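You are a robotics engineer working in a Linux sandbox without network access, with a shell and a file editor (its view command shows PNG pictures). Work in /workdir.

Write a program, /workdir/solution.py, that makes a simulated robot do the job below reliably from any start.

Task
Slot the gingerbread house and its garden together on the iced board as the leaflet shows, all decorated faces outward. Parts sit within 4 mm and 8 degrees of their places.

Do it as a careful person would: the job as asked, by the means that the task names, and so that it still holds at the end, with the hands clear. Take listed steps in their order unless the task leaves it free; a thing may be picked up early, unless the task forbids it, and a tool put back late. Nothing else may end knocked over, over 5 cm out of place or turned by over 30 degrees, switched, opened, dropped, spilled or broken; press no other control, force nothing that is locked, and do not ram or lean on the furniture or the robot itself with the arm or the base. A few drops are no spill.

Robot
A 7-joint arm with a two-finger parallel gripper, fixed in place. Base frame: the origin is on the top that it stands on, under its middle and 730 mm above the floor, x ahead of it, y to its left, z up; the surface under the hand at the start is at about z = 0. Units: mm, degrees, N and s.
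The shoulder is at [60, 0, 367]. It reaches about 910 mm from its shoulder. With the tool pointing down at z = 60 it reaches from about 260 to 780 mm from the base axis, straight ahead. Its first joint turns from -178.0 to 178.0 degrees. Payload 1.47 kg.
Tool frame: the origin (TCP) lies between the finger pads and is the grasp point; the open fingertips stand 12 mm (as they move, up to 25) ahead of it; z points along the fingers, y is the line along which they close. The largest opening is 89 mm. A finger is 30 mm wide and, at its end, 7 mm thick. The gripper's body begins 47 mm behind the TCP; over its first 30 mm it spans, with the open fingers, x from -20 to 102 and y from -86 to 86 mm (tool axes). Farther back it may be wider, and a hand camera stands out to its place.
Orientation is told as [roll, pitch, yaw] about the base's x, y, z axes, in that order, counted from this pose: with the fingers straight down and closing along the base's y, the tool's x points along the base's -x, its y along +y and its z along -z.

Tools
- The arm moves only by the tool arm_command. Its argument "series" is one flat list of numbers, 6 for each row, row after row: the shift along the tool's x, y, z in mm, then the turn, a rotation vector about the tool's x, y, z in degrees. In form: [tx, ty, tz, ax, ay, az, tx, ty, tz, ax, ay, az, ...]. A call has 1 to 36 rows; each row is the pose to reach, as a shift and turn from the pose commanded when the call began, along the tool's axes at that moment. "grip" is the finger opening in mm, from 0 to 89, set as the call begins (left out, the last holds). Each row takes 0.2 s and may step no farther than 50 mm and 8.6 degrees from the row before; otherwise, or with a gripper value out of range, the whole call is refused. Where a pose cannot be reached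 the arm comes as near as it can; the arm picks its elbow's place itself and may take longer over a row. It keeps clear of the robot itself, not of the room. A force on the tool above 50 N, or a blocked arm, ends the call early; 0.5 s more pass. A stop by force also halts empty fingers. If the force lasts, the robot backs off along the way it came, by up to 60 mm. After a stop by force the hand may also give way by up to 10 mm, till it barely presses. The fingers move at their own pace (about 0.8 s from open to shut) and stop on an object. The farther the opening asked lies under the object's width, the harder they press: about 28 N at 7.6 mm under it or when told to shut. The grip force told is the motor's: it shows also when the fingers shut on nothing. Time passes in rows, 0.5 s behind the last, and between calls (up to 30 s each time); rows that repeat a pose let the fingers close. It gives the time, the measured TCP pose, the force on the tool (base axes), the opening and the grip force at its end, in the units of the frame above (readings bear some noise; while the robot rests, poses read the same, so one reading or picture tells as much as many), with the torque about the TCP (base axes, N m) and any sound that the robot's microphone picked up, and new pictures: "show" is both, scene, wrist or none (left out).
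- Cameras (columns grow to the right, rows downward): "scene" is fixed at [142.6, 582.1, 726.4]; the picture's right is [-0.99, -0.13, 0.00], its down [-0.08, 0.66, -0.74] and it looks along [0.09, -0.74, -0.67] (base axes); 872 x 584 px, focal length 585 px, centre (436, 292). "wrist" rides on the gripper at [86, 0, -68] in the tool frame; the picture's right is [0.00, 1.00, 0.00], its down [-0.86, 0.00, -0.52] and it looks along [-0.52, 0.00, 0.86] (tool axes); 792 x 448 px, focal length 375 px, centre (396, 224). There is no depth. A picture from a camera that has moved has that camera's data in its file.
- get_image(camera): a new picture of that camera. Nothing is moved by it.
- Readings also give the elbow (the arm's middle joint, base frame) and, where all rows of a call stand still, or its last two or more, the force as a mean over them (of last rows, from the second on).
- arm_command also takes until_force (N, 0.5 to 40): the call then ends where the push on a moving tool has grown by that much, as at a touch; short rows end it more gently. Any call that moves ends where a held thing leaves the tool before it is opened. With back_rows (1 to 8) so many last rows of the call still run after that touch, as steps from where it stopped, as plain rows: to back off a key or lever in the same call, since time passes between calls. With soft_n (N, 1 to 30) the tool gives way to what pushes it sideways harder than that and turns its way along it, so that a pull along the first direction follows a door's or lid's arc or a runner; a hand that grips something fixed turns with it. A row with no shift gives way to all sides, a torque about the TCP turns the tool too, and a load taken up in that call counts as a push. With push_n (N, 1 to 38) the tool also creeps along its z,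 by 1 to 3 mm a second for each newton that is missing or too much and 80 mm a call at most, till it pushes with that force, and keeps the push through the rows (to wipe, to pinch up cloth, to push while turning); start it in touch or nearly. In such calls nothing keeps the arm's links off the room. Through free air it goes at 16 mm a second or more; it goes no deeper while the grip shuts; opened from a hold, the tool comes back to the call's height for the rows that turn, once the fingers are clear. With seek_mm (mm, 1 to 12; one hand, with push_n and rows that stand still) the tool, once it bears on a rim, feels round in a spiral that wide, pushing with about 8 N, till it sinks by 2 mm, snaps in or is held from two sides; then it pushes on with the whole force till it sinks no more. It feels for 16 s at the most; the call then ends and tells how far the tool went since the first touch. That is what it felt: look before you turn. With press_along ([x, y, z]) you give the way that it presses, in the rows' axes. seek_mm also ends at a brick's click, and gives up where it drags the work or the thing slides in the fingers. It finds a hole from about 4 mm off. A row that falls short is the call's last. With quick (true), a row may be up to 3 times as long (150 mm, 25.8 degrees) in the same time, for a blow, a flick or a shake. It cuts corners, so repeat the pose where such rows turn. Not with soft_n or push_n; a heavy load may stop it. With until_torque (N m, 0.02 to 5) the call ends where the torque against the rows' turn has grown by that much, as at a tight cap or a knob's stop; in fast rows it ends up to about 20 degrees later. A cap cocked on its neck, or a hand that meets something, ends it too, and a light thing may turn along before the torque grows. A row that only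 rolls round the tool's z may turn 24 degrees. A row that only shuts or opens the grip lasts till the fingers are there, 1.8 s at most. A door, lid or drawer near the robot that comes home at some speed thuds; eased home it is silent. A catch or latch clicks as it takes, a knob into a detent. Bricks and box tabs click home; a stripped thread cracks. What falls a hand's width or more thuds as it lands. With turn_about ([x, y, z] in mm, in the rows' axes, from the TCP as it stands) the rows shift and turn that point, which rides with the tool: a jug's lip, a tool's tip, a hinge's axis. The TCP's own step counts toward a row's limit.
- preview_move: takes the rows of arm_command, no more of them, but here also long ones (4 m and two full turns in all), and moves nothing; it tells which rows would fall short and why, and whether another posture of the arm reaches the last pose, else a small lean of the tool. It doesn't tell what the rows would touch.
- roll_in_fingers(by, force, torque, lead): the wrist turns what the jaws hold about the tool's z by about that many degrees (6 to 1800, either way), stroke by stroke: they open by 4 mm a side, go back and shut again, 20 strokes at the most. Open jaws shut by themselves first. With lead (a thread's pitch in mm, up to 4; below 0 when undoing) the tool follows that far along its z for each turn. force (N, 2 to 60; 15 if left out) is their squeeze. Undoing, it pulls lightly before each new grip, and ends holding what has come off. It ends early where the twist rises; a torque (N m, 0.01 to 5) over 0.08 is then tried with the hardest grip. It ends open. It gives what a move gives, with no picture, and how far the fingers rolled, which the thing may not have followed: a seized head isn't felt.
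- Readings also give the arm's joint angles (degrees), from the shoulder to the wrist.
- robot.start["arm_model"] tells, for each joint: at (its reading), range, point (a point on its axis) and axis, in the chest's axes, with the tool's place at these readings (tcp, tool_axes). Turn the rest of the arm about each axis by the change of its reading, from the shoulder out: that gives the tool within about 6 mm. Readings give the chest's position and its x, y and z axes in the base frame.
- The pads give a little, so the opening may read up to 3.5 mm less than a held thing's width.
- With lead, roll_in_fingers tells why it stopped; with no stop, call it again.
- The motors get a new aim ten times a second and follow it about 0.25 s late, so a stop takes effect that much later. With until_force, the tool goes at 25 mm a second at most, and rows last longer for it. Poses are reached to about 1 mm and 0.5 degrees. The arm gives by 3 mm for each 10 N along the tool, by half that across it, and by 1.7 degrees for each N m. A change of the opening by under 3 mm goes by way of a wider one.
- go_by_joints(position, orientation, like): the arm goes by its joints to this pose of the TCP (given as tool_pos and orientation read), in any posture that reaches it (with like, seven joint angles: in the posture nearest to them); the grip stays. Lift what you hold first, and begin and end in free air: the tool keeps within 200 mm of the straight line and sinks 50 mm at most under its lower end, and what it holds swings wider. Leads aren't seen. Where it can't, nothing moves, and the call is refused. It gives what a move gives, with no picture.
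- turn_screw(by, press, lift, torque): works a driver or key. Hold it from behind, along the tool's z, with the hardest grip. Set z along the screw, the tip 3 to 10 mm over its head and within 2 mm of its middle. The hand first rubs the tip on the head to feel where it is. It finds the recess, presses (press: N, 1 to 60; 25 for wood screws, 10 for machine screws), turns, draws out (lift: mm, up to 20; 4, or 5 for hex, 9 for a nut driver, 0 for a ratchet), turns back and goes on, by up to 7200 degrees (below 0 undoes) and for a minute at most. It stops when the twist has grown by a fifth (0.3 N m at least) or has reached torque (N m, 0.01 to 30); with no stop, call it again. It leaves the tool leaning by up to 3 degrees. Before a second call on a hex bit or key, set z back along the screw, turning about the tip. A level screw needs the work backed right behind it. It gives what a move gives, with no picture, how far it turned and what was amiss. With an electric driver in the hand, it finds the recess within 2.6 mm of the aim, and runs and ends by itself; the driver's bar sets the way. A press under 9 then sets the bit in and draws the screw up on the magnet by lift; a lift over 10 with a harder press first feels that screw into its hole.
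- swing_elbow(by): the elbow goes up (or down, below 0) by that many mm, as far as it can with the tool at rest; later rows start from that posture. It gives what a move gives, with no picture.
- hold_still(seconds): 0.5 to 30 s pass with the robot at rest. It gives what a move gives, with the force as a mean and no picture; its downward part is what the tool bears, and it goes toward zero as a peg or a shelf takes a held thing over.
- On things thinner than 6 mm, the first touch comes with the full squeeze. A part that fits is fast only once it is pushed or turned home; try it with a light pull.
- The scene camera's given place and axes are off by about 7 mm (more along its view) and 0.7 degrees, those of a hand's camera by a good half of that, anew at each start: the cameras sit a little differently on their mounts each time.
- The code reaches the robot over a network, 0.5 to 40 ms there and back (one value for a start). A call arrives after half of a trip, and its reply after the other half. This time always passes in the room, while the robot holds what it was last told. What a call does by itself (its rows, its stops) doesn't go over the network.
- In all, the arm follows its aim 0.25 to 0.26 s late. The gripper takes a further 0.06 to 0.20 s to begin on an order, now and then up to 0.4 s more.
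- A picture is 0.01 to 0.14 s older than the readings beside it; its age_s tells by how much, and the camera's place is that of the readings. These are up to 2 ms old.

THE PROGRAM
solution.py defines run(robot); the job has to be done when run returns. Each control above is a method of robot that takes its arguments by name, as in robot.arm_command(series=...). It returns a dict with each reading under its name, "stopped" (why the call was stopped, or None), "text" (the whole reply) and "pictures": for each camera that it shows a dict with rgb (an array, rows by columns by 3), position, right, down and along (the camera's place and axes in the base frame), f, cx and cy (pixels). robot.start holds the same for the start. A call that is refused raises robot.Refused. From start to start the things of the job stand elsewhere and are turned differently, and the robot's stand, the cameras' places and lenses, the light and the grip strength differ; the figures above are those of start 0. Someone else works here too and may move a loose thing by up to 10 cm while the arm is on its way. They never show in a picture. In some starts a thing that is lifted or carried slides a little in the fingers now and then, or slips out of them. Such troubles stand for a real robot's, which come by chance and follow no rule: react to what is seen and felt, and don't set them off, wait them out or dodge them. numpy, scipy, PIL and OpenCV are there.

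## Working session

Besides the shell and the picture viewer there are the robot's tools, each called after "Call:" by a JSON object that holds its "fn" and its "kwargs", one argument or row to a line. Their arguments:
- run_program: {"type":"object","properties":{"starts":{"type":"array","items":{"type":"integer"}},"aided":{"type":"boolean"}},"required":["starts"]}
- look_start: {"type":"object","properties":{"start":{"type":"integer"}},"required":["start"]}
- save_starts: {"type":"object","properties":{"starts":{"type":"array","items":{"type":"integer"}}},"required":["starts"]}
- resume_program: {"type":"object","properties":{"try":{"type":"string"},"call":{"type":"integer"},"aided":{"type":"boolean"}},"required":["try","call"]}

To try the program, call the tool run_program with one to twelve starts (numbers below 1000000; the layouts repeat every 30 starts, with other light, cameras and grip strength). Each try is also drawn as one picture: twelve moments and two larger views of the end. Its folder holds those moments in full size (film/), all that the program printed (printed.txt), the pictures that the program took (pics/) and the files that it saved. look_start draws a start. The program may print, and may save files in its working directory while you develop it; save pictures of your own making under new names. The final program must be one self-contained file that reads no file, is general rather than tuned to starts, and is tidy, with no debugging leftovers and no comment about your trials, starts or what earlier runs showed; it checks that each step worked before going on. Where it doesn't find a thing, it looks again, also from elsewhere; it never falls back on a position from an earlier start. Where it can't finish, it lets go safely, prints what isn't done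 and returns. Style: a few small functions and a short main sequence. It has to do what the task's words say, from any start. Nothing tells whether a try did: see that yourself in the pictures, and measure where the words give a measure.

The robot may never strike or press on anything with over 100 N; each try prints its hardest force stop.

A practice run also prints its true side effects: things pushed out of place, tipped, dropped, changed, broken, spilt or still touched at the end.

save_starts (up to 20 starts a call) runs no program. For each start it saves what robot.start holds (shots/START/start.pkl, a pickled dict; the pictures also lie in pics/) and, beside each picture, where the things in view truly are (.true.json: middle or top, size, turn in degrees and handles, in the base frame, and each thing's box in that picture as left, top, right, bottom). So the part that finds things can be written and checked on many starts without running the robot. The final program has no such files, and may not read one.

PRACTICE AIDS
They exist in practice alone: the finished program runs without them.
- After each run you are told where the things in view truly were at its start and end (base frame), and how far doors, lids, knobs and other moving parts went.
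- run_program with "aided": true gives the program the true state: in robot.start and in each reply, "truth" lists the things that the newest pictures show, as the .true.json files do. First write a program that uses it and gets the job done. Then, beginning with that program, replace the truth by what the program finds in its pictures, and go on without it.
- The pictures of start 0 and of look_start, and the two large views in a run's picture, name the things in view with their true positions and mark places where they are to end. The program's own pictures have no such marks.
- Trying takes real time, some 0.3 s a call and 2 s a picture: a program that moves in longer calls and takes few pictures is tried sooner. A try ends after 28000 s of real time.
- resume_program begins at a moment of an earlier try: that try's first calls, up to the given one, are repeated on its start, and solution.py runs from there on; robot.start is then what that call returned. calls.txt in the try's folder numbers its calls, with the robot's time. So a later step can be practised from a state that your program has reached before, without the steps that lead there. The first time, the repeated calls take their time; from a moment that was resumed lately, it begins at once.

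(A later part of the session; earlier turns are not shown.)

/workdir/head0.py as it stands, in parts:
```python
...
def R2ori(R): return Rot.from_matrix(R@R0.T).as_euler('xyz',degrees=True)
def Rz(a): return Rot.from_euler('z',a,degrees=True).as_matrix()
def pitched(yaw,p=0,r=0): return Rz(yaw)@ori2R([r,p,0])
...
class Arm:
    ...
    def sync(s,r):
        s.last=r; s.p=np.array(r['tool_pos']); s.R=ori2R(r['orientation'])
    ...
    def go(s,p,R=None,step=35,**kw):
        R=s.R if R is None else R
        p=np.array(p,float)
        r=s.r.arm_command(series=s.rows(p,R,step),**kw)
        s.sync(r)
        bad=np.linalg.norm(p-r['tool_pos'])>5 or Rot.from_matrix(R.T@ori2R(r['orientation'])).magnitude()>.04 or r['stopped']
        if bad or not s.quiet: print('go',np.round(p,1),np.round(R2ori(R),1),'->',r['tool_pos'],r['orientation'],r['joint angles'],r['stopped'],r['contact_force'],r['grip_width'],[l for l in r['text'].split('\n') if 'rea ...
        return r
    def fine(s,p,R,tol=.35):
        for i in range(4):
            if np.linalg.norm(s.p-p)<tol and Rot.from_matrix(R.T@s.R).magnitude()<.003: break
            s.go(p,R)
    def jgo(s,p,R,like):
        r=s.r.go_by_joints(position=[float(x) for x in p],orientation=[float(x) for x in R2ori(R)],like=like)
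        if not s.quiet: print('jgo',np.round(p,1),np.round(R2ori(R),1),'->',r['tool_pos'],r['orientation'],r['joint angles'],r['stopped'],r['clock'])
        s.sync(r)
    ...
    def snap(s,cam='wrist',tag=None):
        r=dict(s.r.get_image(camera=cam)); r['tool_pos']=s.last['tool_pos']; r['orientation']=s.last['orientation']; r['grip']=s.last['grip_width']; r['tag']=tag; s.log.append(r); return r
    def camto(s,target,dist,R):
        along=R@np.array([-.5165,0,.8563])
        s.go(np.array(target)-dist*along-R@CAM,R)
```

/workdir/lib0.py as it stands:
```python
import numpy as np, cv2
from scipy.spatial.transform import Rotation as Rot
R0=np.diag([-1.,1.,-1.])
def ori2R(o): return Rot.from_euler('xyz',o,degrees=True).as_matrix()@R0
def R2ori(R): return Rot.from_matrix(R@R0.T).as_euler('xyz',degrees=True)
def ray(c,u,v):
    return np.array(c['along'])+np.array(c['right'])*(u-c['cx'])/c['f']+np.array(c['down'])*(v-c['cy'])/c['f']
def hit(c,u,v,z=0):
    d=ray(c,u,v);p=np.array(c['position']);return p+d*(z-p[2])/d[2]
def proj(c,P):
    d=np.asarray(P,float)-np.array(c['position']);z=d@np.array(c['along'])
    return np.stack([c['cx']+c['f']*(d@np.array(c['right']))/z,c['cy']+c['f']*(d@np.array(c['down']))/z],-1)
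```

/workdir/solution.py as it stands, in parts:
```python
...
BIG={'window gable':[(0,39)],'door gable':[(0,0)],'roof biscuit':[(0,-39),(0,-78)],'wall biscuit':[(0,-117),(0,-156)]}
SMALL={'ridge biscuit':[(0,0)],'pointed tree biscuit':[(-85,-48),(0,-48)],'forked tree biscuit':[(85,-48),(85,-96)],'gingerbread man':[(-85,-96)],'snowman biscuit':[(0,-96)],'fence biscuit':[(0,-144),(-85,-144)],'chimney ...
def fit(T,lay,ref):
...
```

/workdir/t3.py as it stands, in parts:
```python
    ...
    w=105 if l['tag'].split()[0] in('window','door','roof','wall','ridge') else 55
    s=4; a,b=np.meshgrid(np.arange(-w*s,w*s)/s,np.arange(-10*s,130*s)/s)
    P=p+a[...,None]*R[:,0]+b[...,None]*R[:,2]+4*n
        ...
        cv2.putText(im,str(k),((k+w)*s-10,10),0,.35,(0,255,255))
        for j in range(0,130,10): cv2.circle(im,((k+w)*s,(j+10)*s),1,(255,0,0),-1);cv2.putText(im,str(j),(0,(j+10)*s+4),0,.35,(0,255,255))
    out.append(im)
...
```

View /workdir/v/a.png

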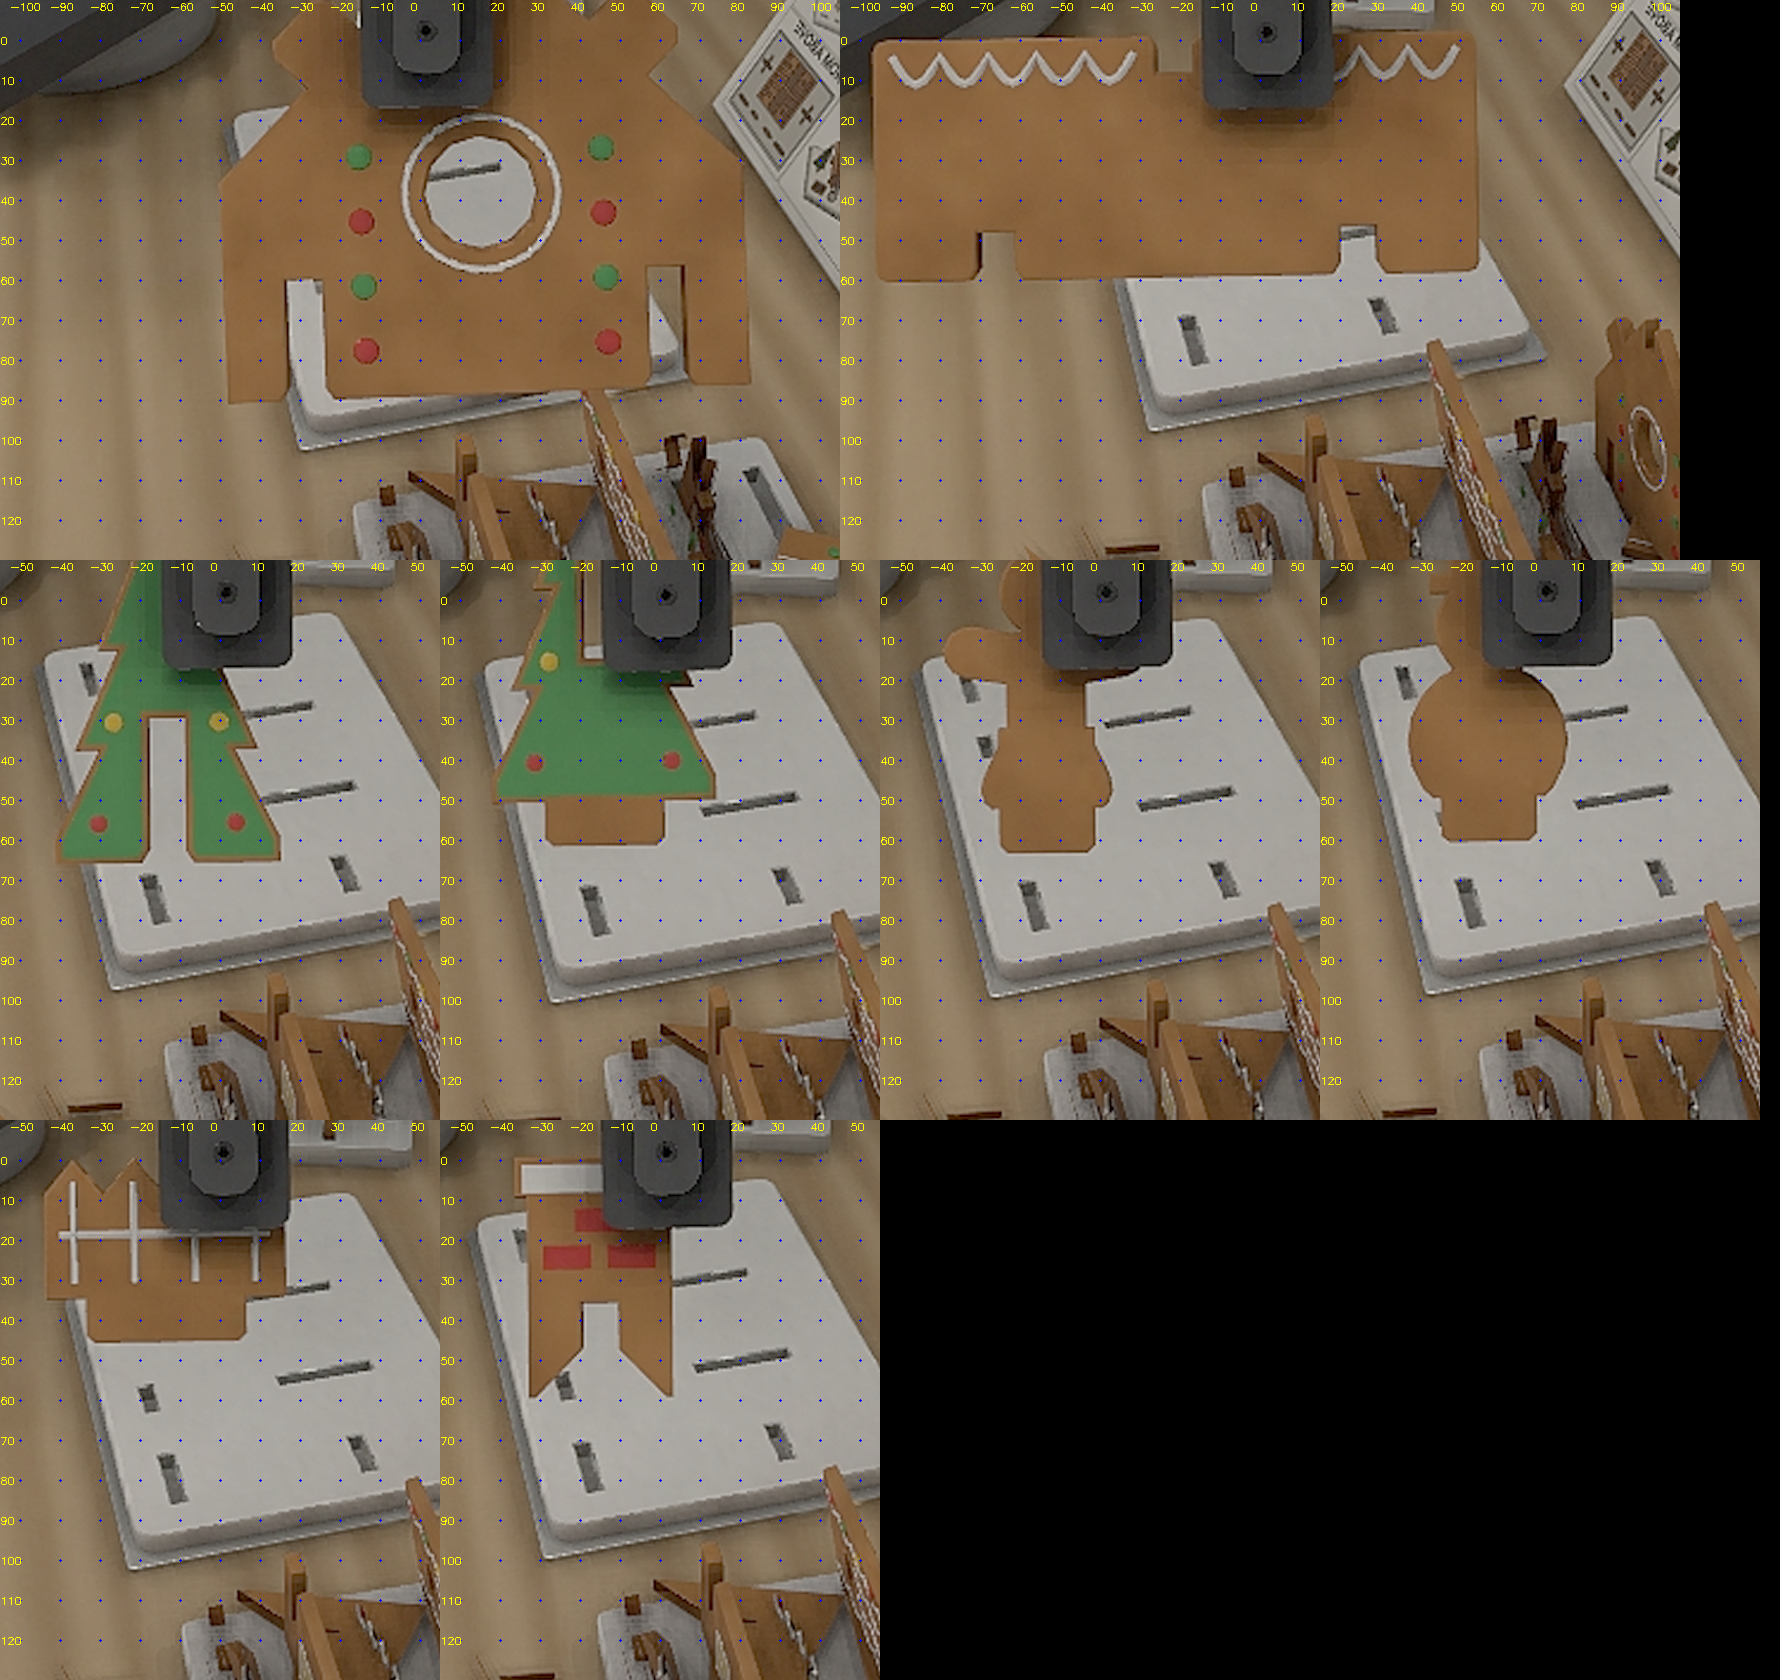

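```bash
cd /workdir; sed -n '/^BIG=/,/^def run/p' solution.py | sed '$d' > head1.py; cat head0.py head1.py > solution.py; cat >> solution.py <<'EOF'
def run(robot):
    a=Arm(robot); T=robot.start['truth']
    big=fit(T,BIG,'door gable'); small=fit(T,SMALL,'ridge biscuit')
    a.jgo([520,250,300],pitched(225),[30,0,0,120,0,60,-15])
    sc=robot.start['pictures']['scene']
    along=np.array(sc['along']);right=np.array(sc['right']);down=np.array(sc['down'])
    for name,rack,lay,k,dx,top,depth,ask,show in [('wall biscuit',big,BIG,1,0,78,18,5,1),('wall biscuit',big,BIG,0,0,78,18,4,0),('roof biscuit',big,BIG,1,0,106,20,4.5,1),('roof biscuit',big,BIG,0,0,106,20,3,0),('door gable',big,BIG,0,28,120,42,4,1),('window gable',big,BIG,0,0,120,35,2,0),
        ('ridge biscuit',small,SMALL,0,0,66,28,1,0),('pointed tree biscuit',small,SMALL,1,0,96,42,2,0),('forked tree biscuit',small,SMALL,0,0,86,36,3,0),('fence biscuit',small,SMALL,0,0,53,22,2,0),('chimney biscuit',small,SMALL,0,0,66,25,3,0)]:
        o,yaw=rack; x,y=lay[name][k]
        p=o+Rz(yaw)@[x+dx,y,top-depth+25]
        az=np.degrees(np.arctan2(p[1],p[0]-60))
        ty=min((yaw,yaw+180),key=lambda v:abs((v-az)%360-180)); R=pitched(ty)
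        if name[:5]=='ridge': a.go([450,0,280],pitched(150))
        a.go(p*[1,1,0]+[0,0,170],R,grip=18); a.go(p,R,step=20); a.fine(p,R,.8)
        r=robot.arm_command(series=[0.]*18,grip=ask); a.sync(r); pg,Rg=a.p,a.R
        print(name,ask,'grip',r['grip_width'],r['grip_force'],r['contact_force'],np.round(pg-p,1),[l for l in r['text'].split('\n') if 'sound' in l or 'hear' in l])
        if show:
            a.snap(tag=name+' gripped')
            a.go(pg+[0,0,30],Rg,step=6); a.go(p*[1,1,0]+[0,0,300],R); a.snap(tag=name+' held'); print(robot.hold_still(seconds=2)['contact_force'])
            P=np.array(sc['position'])+along*370-down*20
            R2=np.stack([np.cross(along,down),along,down],1)
            R2=min((R2,R2@Rz(180)),key=lambda M:abs((R2ori(M)[2]-40)%360-180))
            a.go(P,R2); a.snap('scene',name); a.snap(tag=name+' shown')
            a.go(p*[1,1,0]+[0,0,250],R); a.go(pg+[0,0,16],Rg); a.fine(pg+[0,0,16],Rg,.6)
            r=a.go(pg+[0,0,-1],Rg,step=3,until_force=4); print('  back',np.round(a.p-pg,1),r['contact_force'],r['grip_width'],r['grip_force'])
        robot.arm_command(series=[0.]*6,grip=18); a.go(p*[1,1,0]+[0,0,170],R)
    print(robot.hold_still(seconds=2)['contact_force'])
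    for y,yaw,p in [(0,0,-25),(0,-50,-10),(0,50,-10)]:
        a.go(a.p*[1,1,0]+[0,0,230])
        a.camto(small[0]+Rz(small[1])@[0,-96,50],210,pitched(small[1]+270+yaw,p)); a.snap(tag='small')
    pickle.dump(a.log,open('log.pkl','wb'))
EOF
```

```text
(no output)
```

Call:
{"fn": "run_program", "kwargs": {
  "starts": [17],
  "aided": true
}}

```text
start 17: the program ran to its end; ended at 204 s after 154 calls; force stops 0; side effects: ginger roof2 broken; ginger back broken; ginger snowman broken; ginger ridge broken; ginger snowman is still touched; picture: runs/009_start17/film.png
truly, at the start (base frame, mm): iced board middle [405.0, 73.0, 10.0], turned -139.0 degrees; ridge biscuit middle [287.0, -291.0, 36.0], turned -119.0 degrees; door gable middle [689.0, 231.0, 63.0], turned -135.0 degrees; window gable middle [717.0, 203.0, 63.0], turned -135.0 degrees; chimney biscuit middle [120.0, -295.0, 36.0], turned -119.0 degrees; gingerbread man middle [245.0, -170.0, 44.0], turned -119.0 degrees; snowman biscuit middle [203.0, -244.0, 45.0], turned -119.0 degrees; wall biscuit middle [579.0, 342.0, 43.0], turned -135.0 degrees; roof biscuit middle [634.0, 286.0, 56.0], turned -135.0 degrees; forked tree biscuit middle [162.0, -318.0, 47.0], turned -119.0 degrees; pointed tree biscuit middle [287.0, -194.0, 51.0], turned -119.0 degrees; fence biscuit middle [203.0, -146.0, 30.0], turned -119.0 degrees; wall biscuit middle [607.0, 314.0, 43.0], turned -135.0 degrees; roof biscuit middle [662.0, 259.0, 56.0], turned -135.0 degrees; forked tree biscuit middle [203.0, -342.0, 47.0], turned -119.0 degrees; pointed tree biscuit middle [245.0, -268.0, 51.0], turned -119.0 degrees
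truly, at the end (base frame, mm): iced board middle [405.0, 73.0, 10.0], turned -139.0 degrees; ridge biscuit middle [16758.0, -5374.0, -60700.0], turned -119.0 degrees; door gable middle [716.0, 258.0, 63.0], turned -125.0 degrees; window gable middle [9687.0, 1697.0, -60673.0], turned -135.0 degrees; chimney biscuit middle [90.0, -262.0, 36.0], turned -111.0 degrees; gingerbread man middle [194.0, -121.0, 44.0], turned -111.0 degrees; snowman biscuit middle [226.0, -236.0, 154.0], turned 24.0 degrees; wall biscuit middle [597.0, 345.0, 43.0], turned -125.0 degrees; roof biscuit middle [661.0, 300.0, 56.0], turned -125.0 degrees; forked tree biscuit middle [145.0, -283.0, 47.0], turned -111.0 degrees; pointed tree biscuit middle [223.0, -123.0, 48.0], turned -129.0 degrees; fence biscuit middle [154.0, -106.0, 30.0], turned -111.0 degrees; wall biscuit middle [629.0, 323.0, 43.0], turned -125.0 degrees; roof biscuit middle [8273.0, 3111.0, -60680.0], turned -135.0 degrees; forked tree biscuit middle [183.0, -297.0, 47.0], turned -111.0 degrees; pointed tree biscuit middle [207.0, -218.0, 51.0], turned -111.0 degrees
go [579.3 341.7  85. ] [   0.     0.  -135.2] -> [575.7, 343.1, 88.8] [0.0, -0.1, -135.1] [32.7, 47.0, 1.2, 89.0, -1.2, 44.0, -10.5] None [0.0, -0.8, 0.6] 17.7 []
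wall biscuit 5 grip 7.8 18.2 [0.0, 0.4, -0.1] [ 0.5  0.  -0.5] []
[-0.3, -0.7, 0.4]
go [579.8 341.7  83.5] [   0.     0.  -135.1] -> [580.9, 342.1, 84.6] [0.1, -0.1, -135.2] [32.0, 48.2, 1.7, 87.7, -1.9, 44.2, -10.3] stopped in row 6: the force on the tool changed by as much as was asked; the commanded pose now lies on the row's line, as far along as the tool got [-0.7, 1.0, 0.5] 7.8 []
  back [1.1 0.4 0.1] [-0.7, 1.0, 0.5] 7.8 17.9
wall biscuit 4 grip 8.1 18.4 [-0.2, 0.7, -0.3] [-0.6 -0.3 -0.2] []
roof biscuit 4.5 grip 8.1 9.1 [0.4, -0.1, -0.2] [0.1 0.6 0.2] []
[-0.3, -0.5, -0.3]
  back [-1.1 -1.3  0. ] [1.1, 1.7, 0.8] 8.1 8.6
roof biscuit 3 grip 4.0 0.1 [0.3, -0.3, 0.6] [ 0.7 -1.  -0.9] ['heard: crash']
door gable 4 grip 8.2 11.1 [-0.2, -0.8, -0.6] [-1.2  0.   0.3] []
[0.0, -0.2, -0.6]
go [668.1 211.3 102.3] [   0.2   -0.2 -135.2] -> [668.3, 212.1, 103.1] [0.3, 0.0, -135.2] [18.1, 50.0, 1.7, 80.9, -2.0, 49.0, -24.4] stopped in row 6: the force on the tool changed by as much as was asked; the commanded pose now lies on the row's line, as far along as the tool got [0.4, -0.4, 0.7] 8.2 []
  back [ 0.2  0.8 -0.2] [0.4, -0.4, 0.7] 8.2 11.0
window gable 2 grip 8.3 13.9 [0.5, -0.1, 0.1] [-0.4 -0.  -0.5] ['heard: crash']
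ridge biscuit 1 grip 8.9 23.1 [0.8, -0.1, -0.9] [-0.5  0.1 -0.6] ['heard: crash']
pointed tree biscuit 2 grip 1.7 0.2 [-0.2, 0.2, -0.2] [ 0.4 -0.4 -0.2] []
forked tree biscuit 3 grip 1.8 0.0 [-0.8, -0.5, 0.4] [-0.1  0.8 -0.5] []
fence biscuit 2 grip 44.8 9.7 [1.2, -0.3, 4.4] [-0.4 -1.3 -0.4] []
chimney biscuit 3 grip 43.2 9.0 [-1.2, -0.2, 2.7] [-0.3 -0.1 -0.1] []
[-0.5, -0.2, 0.4]
```

```bash
cd /workdir; sed 's/the force on the tool changed.*got//' runs/009_start17/printed.txt | cut -c1-200 | head -14;  sed -i 's/np.arange(-10\*s,130\*s)/np.arange(-30*s,130*s)/; s/(j+10)\*s/(j+30)*s/g; s/range(0,130,10)/range(-20,130,10)/' t3.py; python3 t3.py runs/009_start17
```

```text
go [579.3 341.7  85. ] [   0.     0.  -135.2] -> [575.7, 343.1, 88.8] [0.0, -0.1, -135.1] [32.7, 47.0, 1.2, 89.0, -1.2, 44.0, -10.5] None [0.0, -0.8, 0.6] 17.7 []
wall biscuit 5 grip 7.8 18.2 [0.0, 0.4, -0.1] [ 0.5  0.  -0.5] []
[-0.3, -0.7, 0.4]
go [579.8 341.7  83.5] [   0.     0.  -135.1] -> [580.9, 342.1, 84.6] [0.1, -0.1, -135.2] [32.0, 48.2, 1.7, 87.7, -1.9, 44.2, -10.3] stopped in row 6:  [-0.7, 1.0, 0.5] 7.8 []
  back [1.1 0.4 0.1] [-0.7, 1.0, 0.5] 7.8 17.9
wall biscuit 4 grip 8.1 18.4 [-0.2, 0.7, -0.3] [-0.6 -0.3 -0.2] []
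roof biscuit 4.5 grip 8.1 9.1 [0.4, -0.1, -0.2] [0.1 0.6 0.2] []
[-0.3, -0.5, -0.3]
  back [-1.1 -1.3  0. ] [1.1, 1.7, 0.8] 8.1 8.6
roof biscuit 3 grip 4.0 0.1 [0.3, -0.3, 0.6] [ 0.7 -1.  -0.9] ['heard: crash']
door gable 4 grip 8.2 11.1 [-0.2, -0.8, -0.6] [-1.2  0.   0.3] []
[0.0, -0.2, -0.6]
go [668.1 211.3 102.3] [   0.2   -0.2 -135.2] -> [668.3, 212.1, 103.1] [0.3, 0.0, -135.2] [18.1, 50.0, 1.7, 80.9, -2.0, 49.0, -24.4] stopped in row 6:  [0.4, -0.4, 0.7] 8.2 []
  back [ 0.2  0.8 -0.2] [0.4, -0.4, 0.7] 8.2 11.0
```

View /workdir/v/a.png

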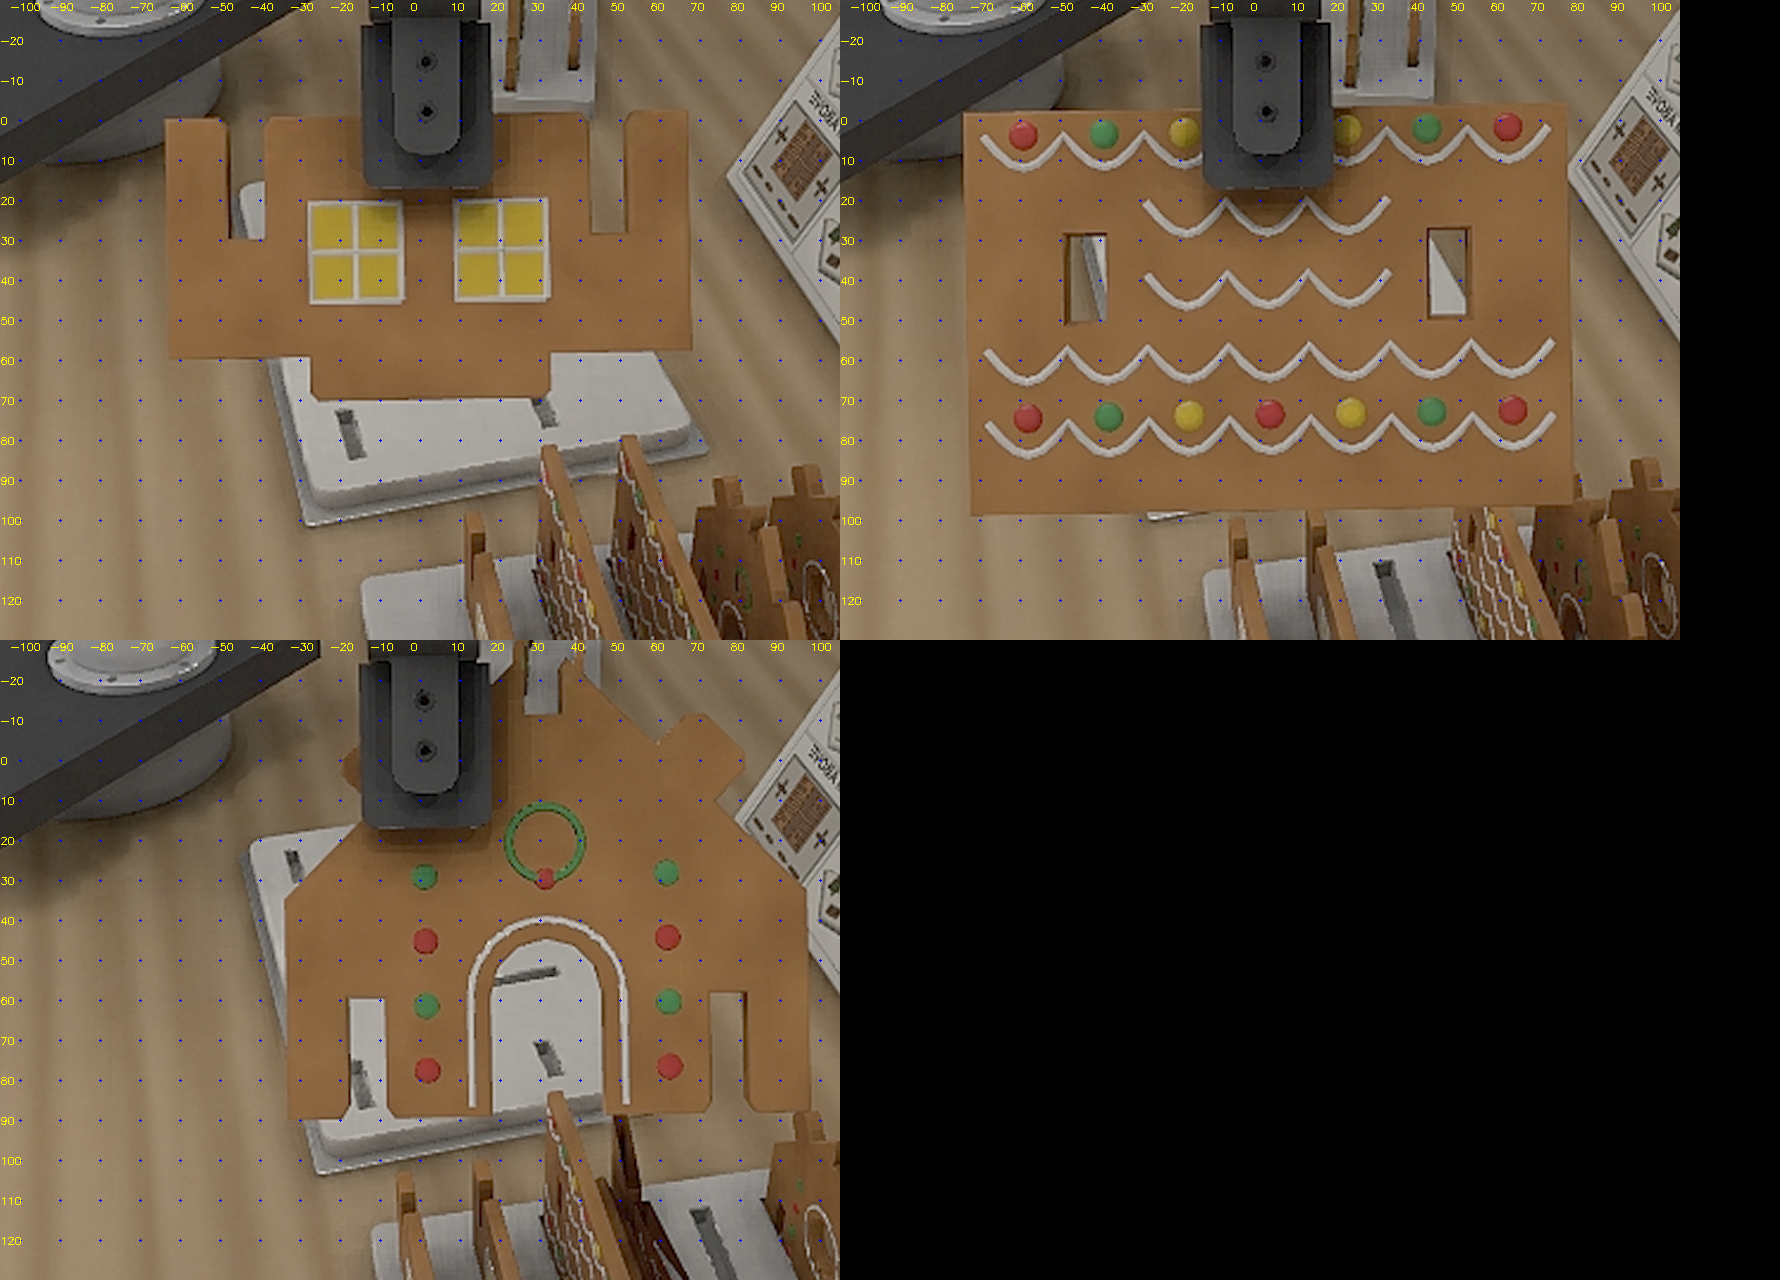

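```bash
cd /workdir; cat head0.py head1.py > solution.py; cat >> solution.py <<'EOF'
def run(robot):
    a=Arm(robot); T=robot.start['truth']
    big=fit(T,BIG,'door gable')
    a.jgo([520,250,300],pitched(225),[30,0,0,120,0,60,-15])
    print('shut',robot.arm_command(series=[0.]*18,grip=0)['grip_force'])
    for name,rack,lay,k,dx,top,depth in [('wall biscuit',big,BIG,1,0,78,18),('roof biscuit',big,BIG,1,0,106,20)]:
        o,yaw=rack; x,y=lay[name][k]
        p=o+Rz(yaw)@[x+dx,y,top-depth+25]
        az=np.degrees(np.arctan2(p[1],p[0]-60))
        ty=min((yaw,yaw+180),key=lambda v:abs((v-az)%360-180)); R=pitched(ty)
        a.go(p*[1,1,0]+[0,0,170],R,grip=18); a.go(p+[0,0,25],R,step=20); a.fine(p+[0,0,25],R,.8); a.go(p,R,step=10); a.fine(p,R,.8)
        for ask in (7,6.5,6,5.5,5,4.5):
            out=[]
            for pre in (11.5,11.5,18,18):
                r0=robot.arm_command(series=[0.]*6,grip=pre)
                r=robot.arm_command(series=[0.]*6,grip=ask)
                out.append('%.1f>%.1f %.1fN%s'%(r0['grip_width'],r['grip_width'],r['grip_force'],' CRASH' if 'crash' in r['text'] else ''))
            print(name,ask,' | '.join(out))
        robot.arm_command(series=[0.]*6,grip=18); a.go(p*[1,1,0]+[0,0,170],R)
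EOF
```

```text
(no output)
```

Call:
{"fn": "run_program", "kwargs": {
  "starts": [17,13],
  "aided": true
}}

```text
start 17: the program ran to its end; ended at 132 s after 121 calls; force stops 0; side effects: none; picture: runs/010_start17/film.png
truly, at the start (base frame, mm): iced board middle [405.0, 73.0, 10.0], turned -139.0 degrees; ridge biscuit middle [287.0, -291.0, 36.0], turned -119.0 degrees; door gable middle [689.0, 231.0, 63.0], turned -135.0 degrees; window gable middle [717.0, 203.0, 63.0], turned -135.0 degrees; chimney biscuit middle [120.0, -295.0, 36.0], turned -119.0 degrees; gingerbread man middle [245.0, -170.0, 44.0], turned -119.0 degrees; snowman biscuit middle [203.0, -244.0, 45.0], turned -119.0 degrees; wall biscuit middle [579.0, 342.0, 43.0], turned -135.0 degrees; roof biscuit middle [634.0, 286.0, 56.0], turned -135.0 degrees; forked tree biscuit middle [162.0, -318.0, 47.0], turned -119.0 degrees; pointed tree biscuit middle [287.0, -194.0, 51.0], turned -119.0 degrees; fence biscuit middle [203.0, -146.0, 30.0], turned -119.0 degrees; wall biscuit middle [607.0, 314.0, 43.0], turned -135.0 degrees; roof biscuit middle [662.0, 259.0, 56.0], turned -135.0 degrees; forked tree biscuit middle [203.0, -342.0, 47.0], turned -119.0 degrees; pointed tree biscuit middle [245.0, -268.0, 51.0], turned -119.0 degrees
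truly, at the end (base frame, mm): iced board middle [405.0, 73.0, 10.0], turned -139.0 degrees; door gable middle [689.0, 231.0, 63.0], turned -135.0 degrees; window gable middle [717.0, 203.0, 63.0], turned -135.0 degrees; chimney biscuit middle [120.0, -295.0, 36.0], turned -119.0 degrees; gingerbread man middle [245.0, -170.0, 44.0], turned -119.0 degrees; wall biscuit middle [580.0, 342.0, 43.0], turned -135.0 degrees; roof biscuit middle [634.0, 286.0, 56.0], turned -135.0 degrees; pointed tree biscuit middle [287.0, -194.0, 51.0], turned -119.0 degrees; fence biscuit middle [203.0, -146.0, 30.0], turned -119.0 degrees; wall biscuit middle [607.0, 314.0, 43.0], turned -135.0 degrees; roof biscuit middle [662.0, 259.0, 56.0], turned -135.0 degrees; fence biscuit middle [161.0, -221.0, 30.0], turned -119.0 degrees; large biscuit holder middle [648.0, 273.0, 9.0], turned -135.0 degrees; white pillar middle [732.0, 409.0, 60.0], turned -135.0 degrees; white pillar middle [692.0, 449.0, 60.0], turned -135.0 degrees; gingerbread house leaflet middle [705.0, -99.0, 133.0], turned -137.0 degrees
shut 18.4
wall biscuit 7 10.9>8.1 0.8N | 10.9>8.1 16.6N | 18.4>8.2 2.3N | 18.2>7.9 16.9N
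wall biscuit 6.5 11.6>7.8 2.1N | 12.1>7.7 1.8N | 17.9>7.9 4.3N | 17.8>7.9 4.4N
wall biscuit 6 11.5>8.1 4.8N | 11.7>8.0 5.0N | 17.5>7.8 4.7N | 17.7>8.4 5.2N
wall biscuit 5.5 11.6>8.2 5.4N | 11.6>7.9 4.9N | 17.6>7.9 4.9N | 17.9>7.7 4.9N
wall biscuit 5 11.6>8.2 17.6N | 11.0>7.6 5.9N | 17.6>8.0 6.2N | 17.4>8.1 6.8N
wall biscuit 4.5 11.5>7.9 18.7N | 11.3>8.0 18.4N | 18.4>8.2 9.0N | 17.3>8.0 18.1N
roof biscuit 7 11.2>8.0 2.9N | 12.1>7.8 17.7N | 17.7>7.9 2.0N | 17.8>7.8 16.9N
roof biscuit 6.5 11.6>7.9 17.4N | 11.8>8.1 3.3N | 18.1>8.1 4.3N | 18.0>8.4 5.0N
roof biscuit 6 11.8>7.9 4.5N | 12.1>8.2 4.7N | 17.7>8.2 4.9N | 18.0>7.6 4.5N
roof biscuit 5.5 12.0>8.1 7.1N | 11.5>8.3 5.4N | 18.1>8.1 4.6N | 17.9>8.2 5.2N
roof biscuit 5 11.8>7.8 17.7N | 11.5>7.8 9.0N | 17.7>8.2 9.1N | 17.5>7.9 9.2N
roof biscuit 4.5 11.6>8.1 17.4N | 11.6>7.9 8.9N | 17.5>7.9 18.8N | 17.6>8.3 8.7N

start 13: the program ran to its end; ended at 132 s after 124 calls; force stops 0; side effects: ginger wall1 broken; ginger roof1 broken; picture: runs/010_start13/film.png
truly, at the start (base frame, mm): iced board middle [500.0, 93.0, 10.0], turned -135.0 degrees; ridge biscuit middle [313.0, -160.0, 36.0], turned -110.0 degrees; door gable middle [717.0, 332.0, 63.0], turned -116.0 degrees; window gable middle [752.0, 315.0, 63.0], turned -116.0 degrees; chimney biscuit middle [148.0, -189.0, 36.0], turned -110.0 degrees; gingerbread man middle [253.0, -47.0, 44.0], turned -110.0 degrees; snowman biscuit middle [223.0, -126.0, 45.0], turned -110.0 degrees; wall biscuit middle [576.0, 400.0, 43.0], turned -116.0 degrees; roof biscuit middle [647.0, 366.0, 56.0], turned -116.0 degrees; forked tree biscuit middle [193.0, -206.0, 47.0], turned -110.0 degrees; pointed tree biscuit middle [298.0, -63.0, 51.0], turned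 -110.0 degrees; fence biscuit middle [208.0, -30.0, 30.0], turned -110.0 degrees; wall biscuit middle [611.0, 383.0, 43.0], turned -116.0 degrees; roof biscuit middle [682.0, 349.0, 56.0], turned -116.0 degrees; forked tree biscuit middle [238.0, -223.0, 47.0], turned -110.0 degrees; pointed tree biscuit middle [268.0, -143.0, 51.0], turned -110.0 degrees
truly, at the end (base frame, mm): iced board middle [500.0, 93.0, 10.0], turned -135.0 degrees; door gable middle [717.0, 332.0, 63.0], turned -116.0 degrees; window gable middle [752.0, 315.0, 63.0], turned -116.0 degrees; chimney biscuit middle [148.0, -189.0, 36.0], turned -110.0 degrees; gingerbread man middle [253.0, -47.0, 44.0], turned -110.0 degrees; wall biscuit middle [6220.0, 5306.0, -60705.0], turned -116.0 degrees; roof biscuit middle [7635.0, 3892.0, -60680.0], turned -116.0 degrees; fence biscuit middle [208.0, -30.0, 30.0], turned -110.0 degrees; wall biscuit middle [611.0, 383.0, 43.0], turned -116.0 degrees; roof biscuit middle [682.0, 349.0, 56.0], turned -116.0 degrees; fence biscuit middle [178.0, -109.0, 30.0], turned -110.0 degrees; large biscuit holder middle [664.0, 357.0, 9.0], turned -116.0 degrees; white pillar middle [763.0, 520.0, 60.0], turned -135.0 degrees; white pillar middle [802.0, 480.0, 60.0], turned -135.0 degrees; pillar holder middle [804.0, 521.0, 25.0], turned -135.0 degrees; white pillar middle [845.0, 523.0, 60.0], turned -135.0 degrees
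shut 19.0
wall biscuit 7 10.7>7.9 4.5N | 11.5>7.9 1.5N | 18.1>8.0 20.4N | 18.1>7.8 3.4N
wall biscuit 6.5 11.6>8.4 5.8N | 11.5>0.1 0.0N CRASH | 18.1>6.2 0.0N | 18.2>6.3 0.0N
wall biscuit 6 12.4>6.1 0.1N | 12.2>6.2 0.0N | 18.1>5.8 0.0N | 17.9>5.8 0.2N
wall biscuit 5.5 10.9>5.7 0.1N | 12.1>5.8 0.0N | 18.0>6.1 0.0N | 17.8>5.9 0.0N
wall biscuit 5 10.6>4.0 0.0N | 11.4>3.9 0.1N | 17.9>4.5 0.0N | 18.4>4.6 0.0N
wall biscuit 4.5 11.4>4.6 0.2N | 11.6>3.5 0.0N | 17.6>5.1 0.0N | 18.2>4.6 0.0N
roof biscuit 7 11.2>8.3 1.4N | 11.0>7.7 4.7N | 17.6>8.1 20.9N | 18.3>8.2 3.1N
roof biscuit 6.5 12.3>8.1 5.6N | 11.8>8.0 5.8N | 17.2>8.0 5.9N | 17.6>7.9 5.9N
roof biscuit 6 11.6>8.0 7.8N | 11.6>8.0 8.6N | 17.7>7.7 6.4N | 17.5>8.1 6.5N
roof biscuit 5.5 11.4>4.9 0.0N CRASH | 11.8>5.6 0.0N | 17.4>5.6 0.0N | 17.7>5.2 0.1N
roof biscuit 5 11.3>4.8 0.0N | 11.5>5.6 0.1N | 18.4>4.9 0.0N | 17.7>5.4 0.0N
roof biscuit 4.5 11.5>5.3 0.1N | 11.3>4.2 0.1N | 18.3>4.9 0.1N | 17.4>3.7 0.0N
```

```bash
cd /workdir; ls -l --time-style=full-iso runs/010*/printed.txt runs/010*/pics/000_scene.png
```

```text
-rw-r--r-- 1 agent agent 685443 1970-01-01 00:00:00.000000000 +0000 runs/010_start13/pics/000_scene.png
-rw-r--r-- 1 agent agent    960 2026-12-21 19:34:03.594316471 +0000 runs/010_start13/printed.txt
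-rw-r--r-- 1 agent agent 705735 1970-01-01 00:00:00.000000000 +0000 runs/010_start17/pics/000_scene.png
-rw-r--r-- 1 agent agent    958 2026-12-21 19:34:39.762316471 +0000 runs/010_start17/printed.txt
```

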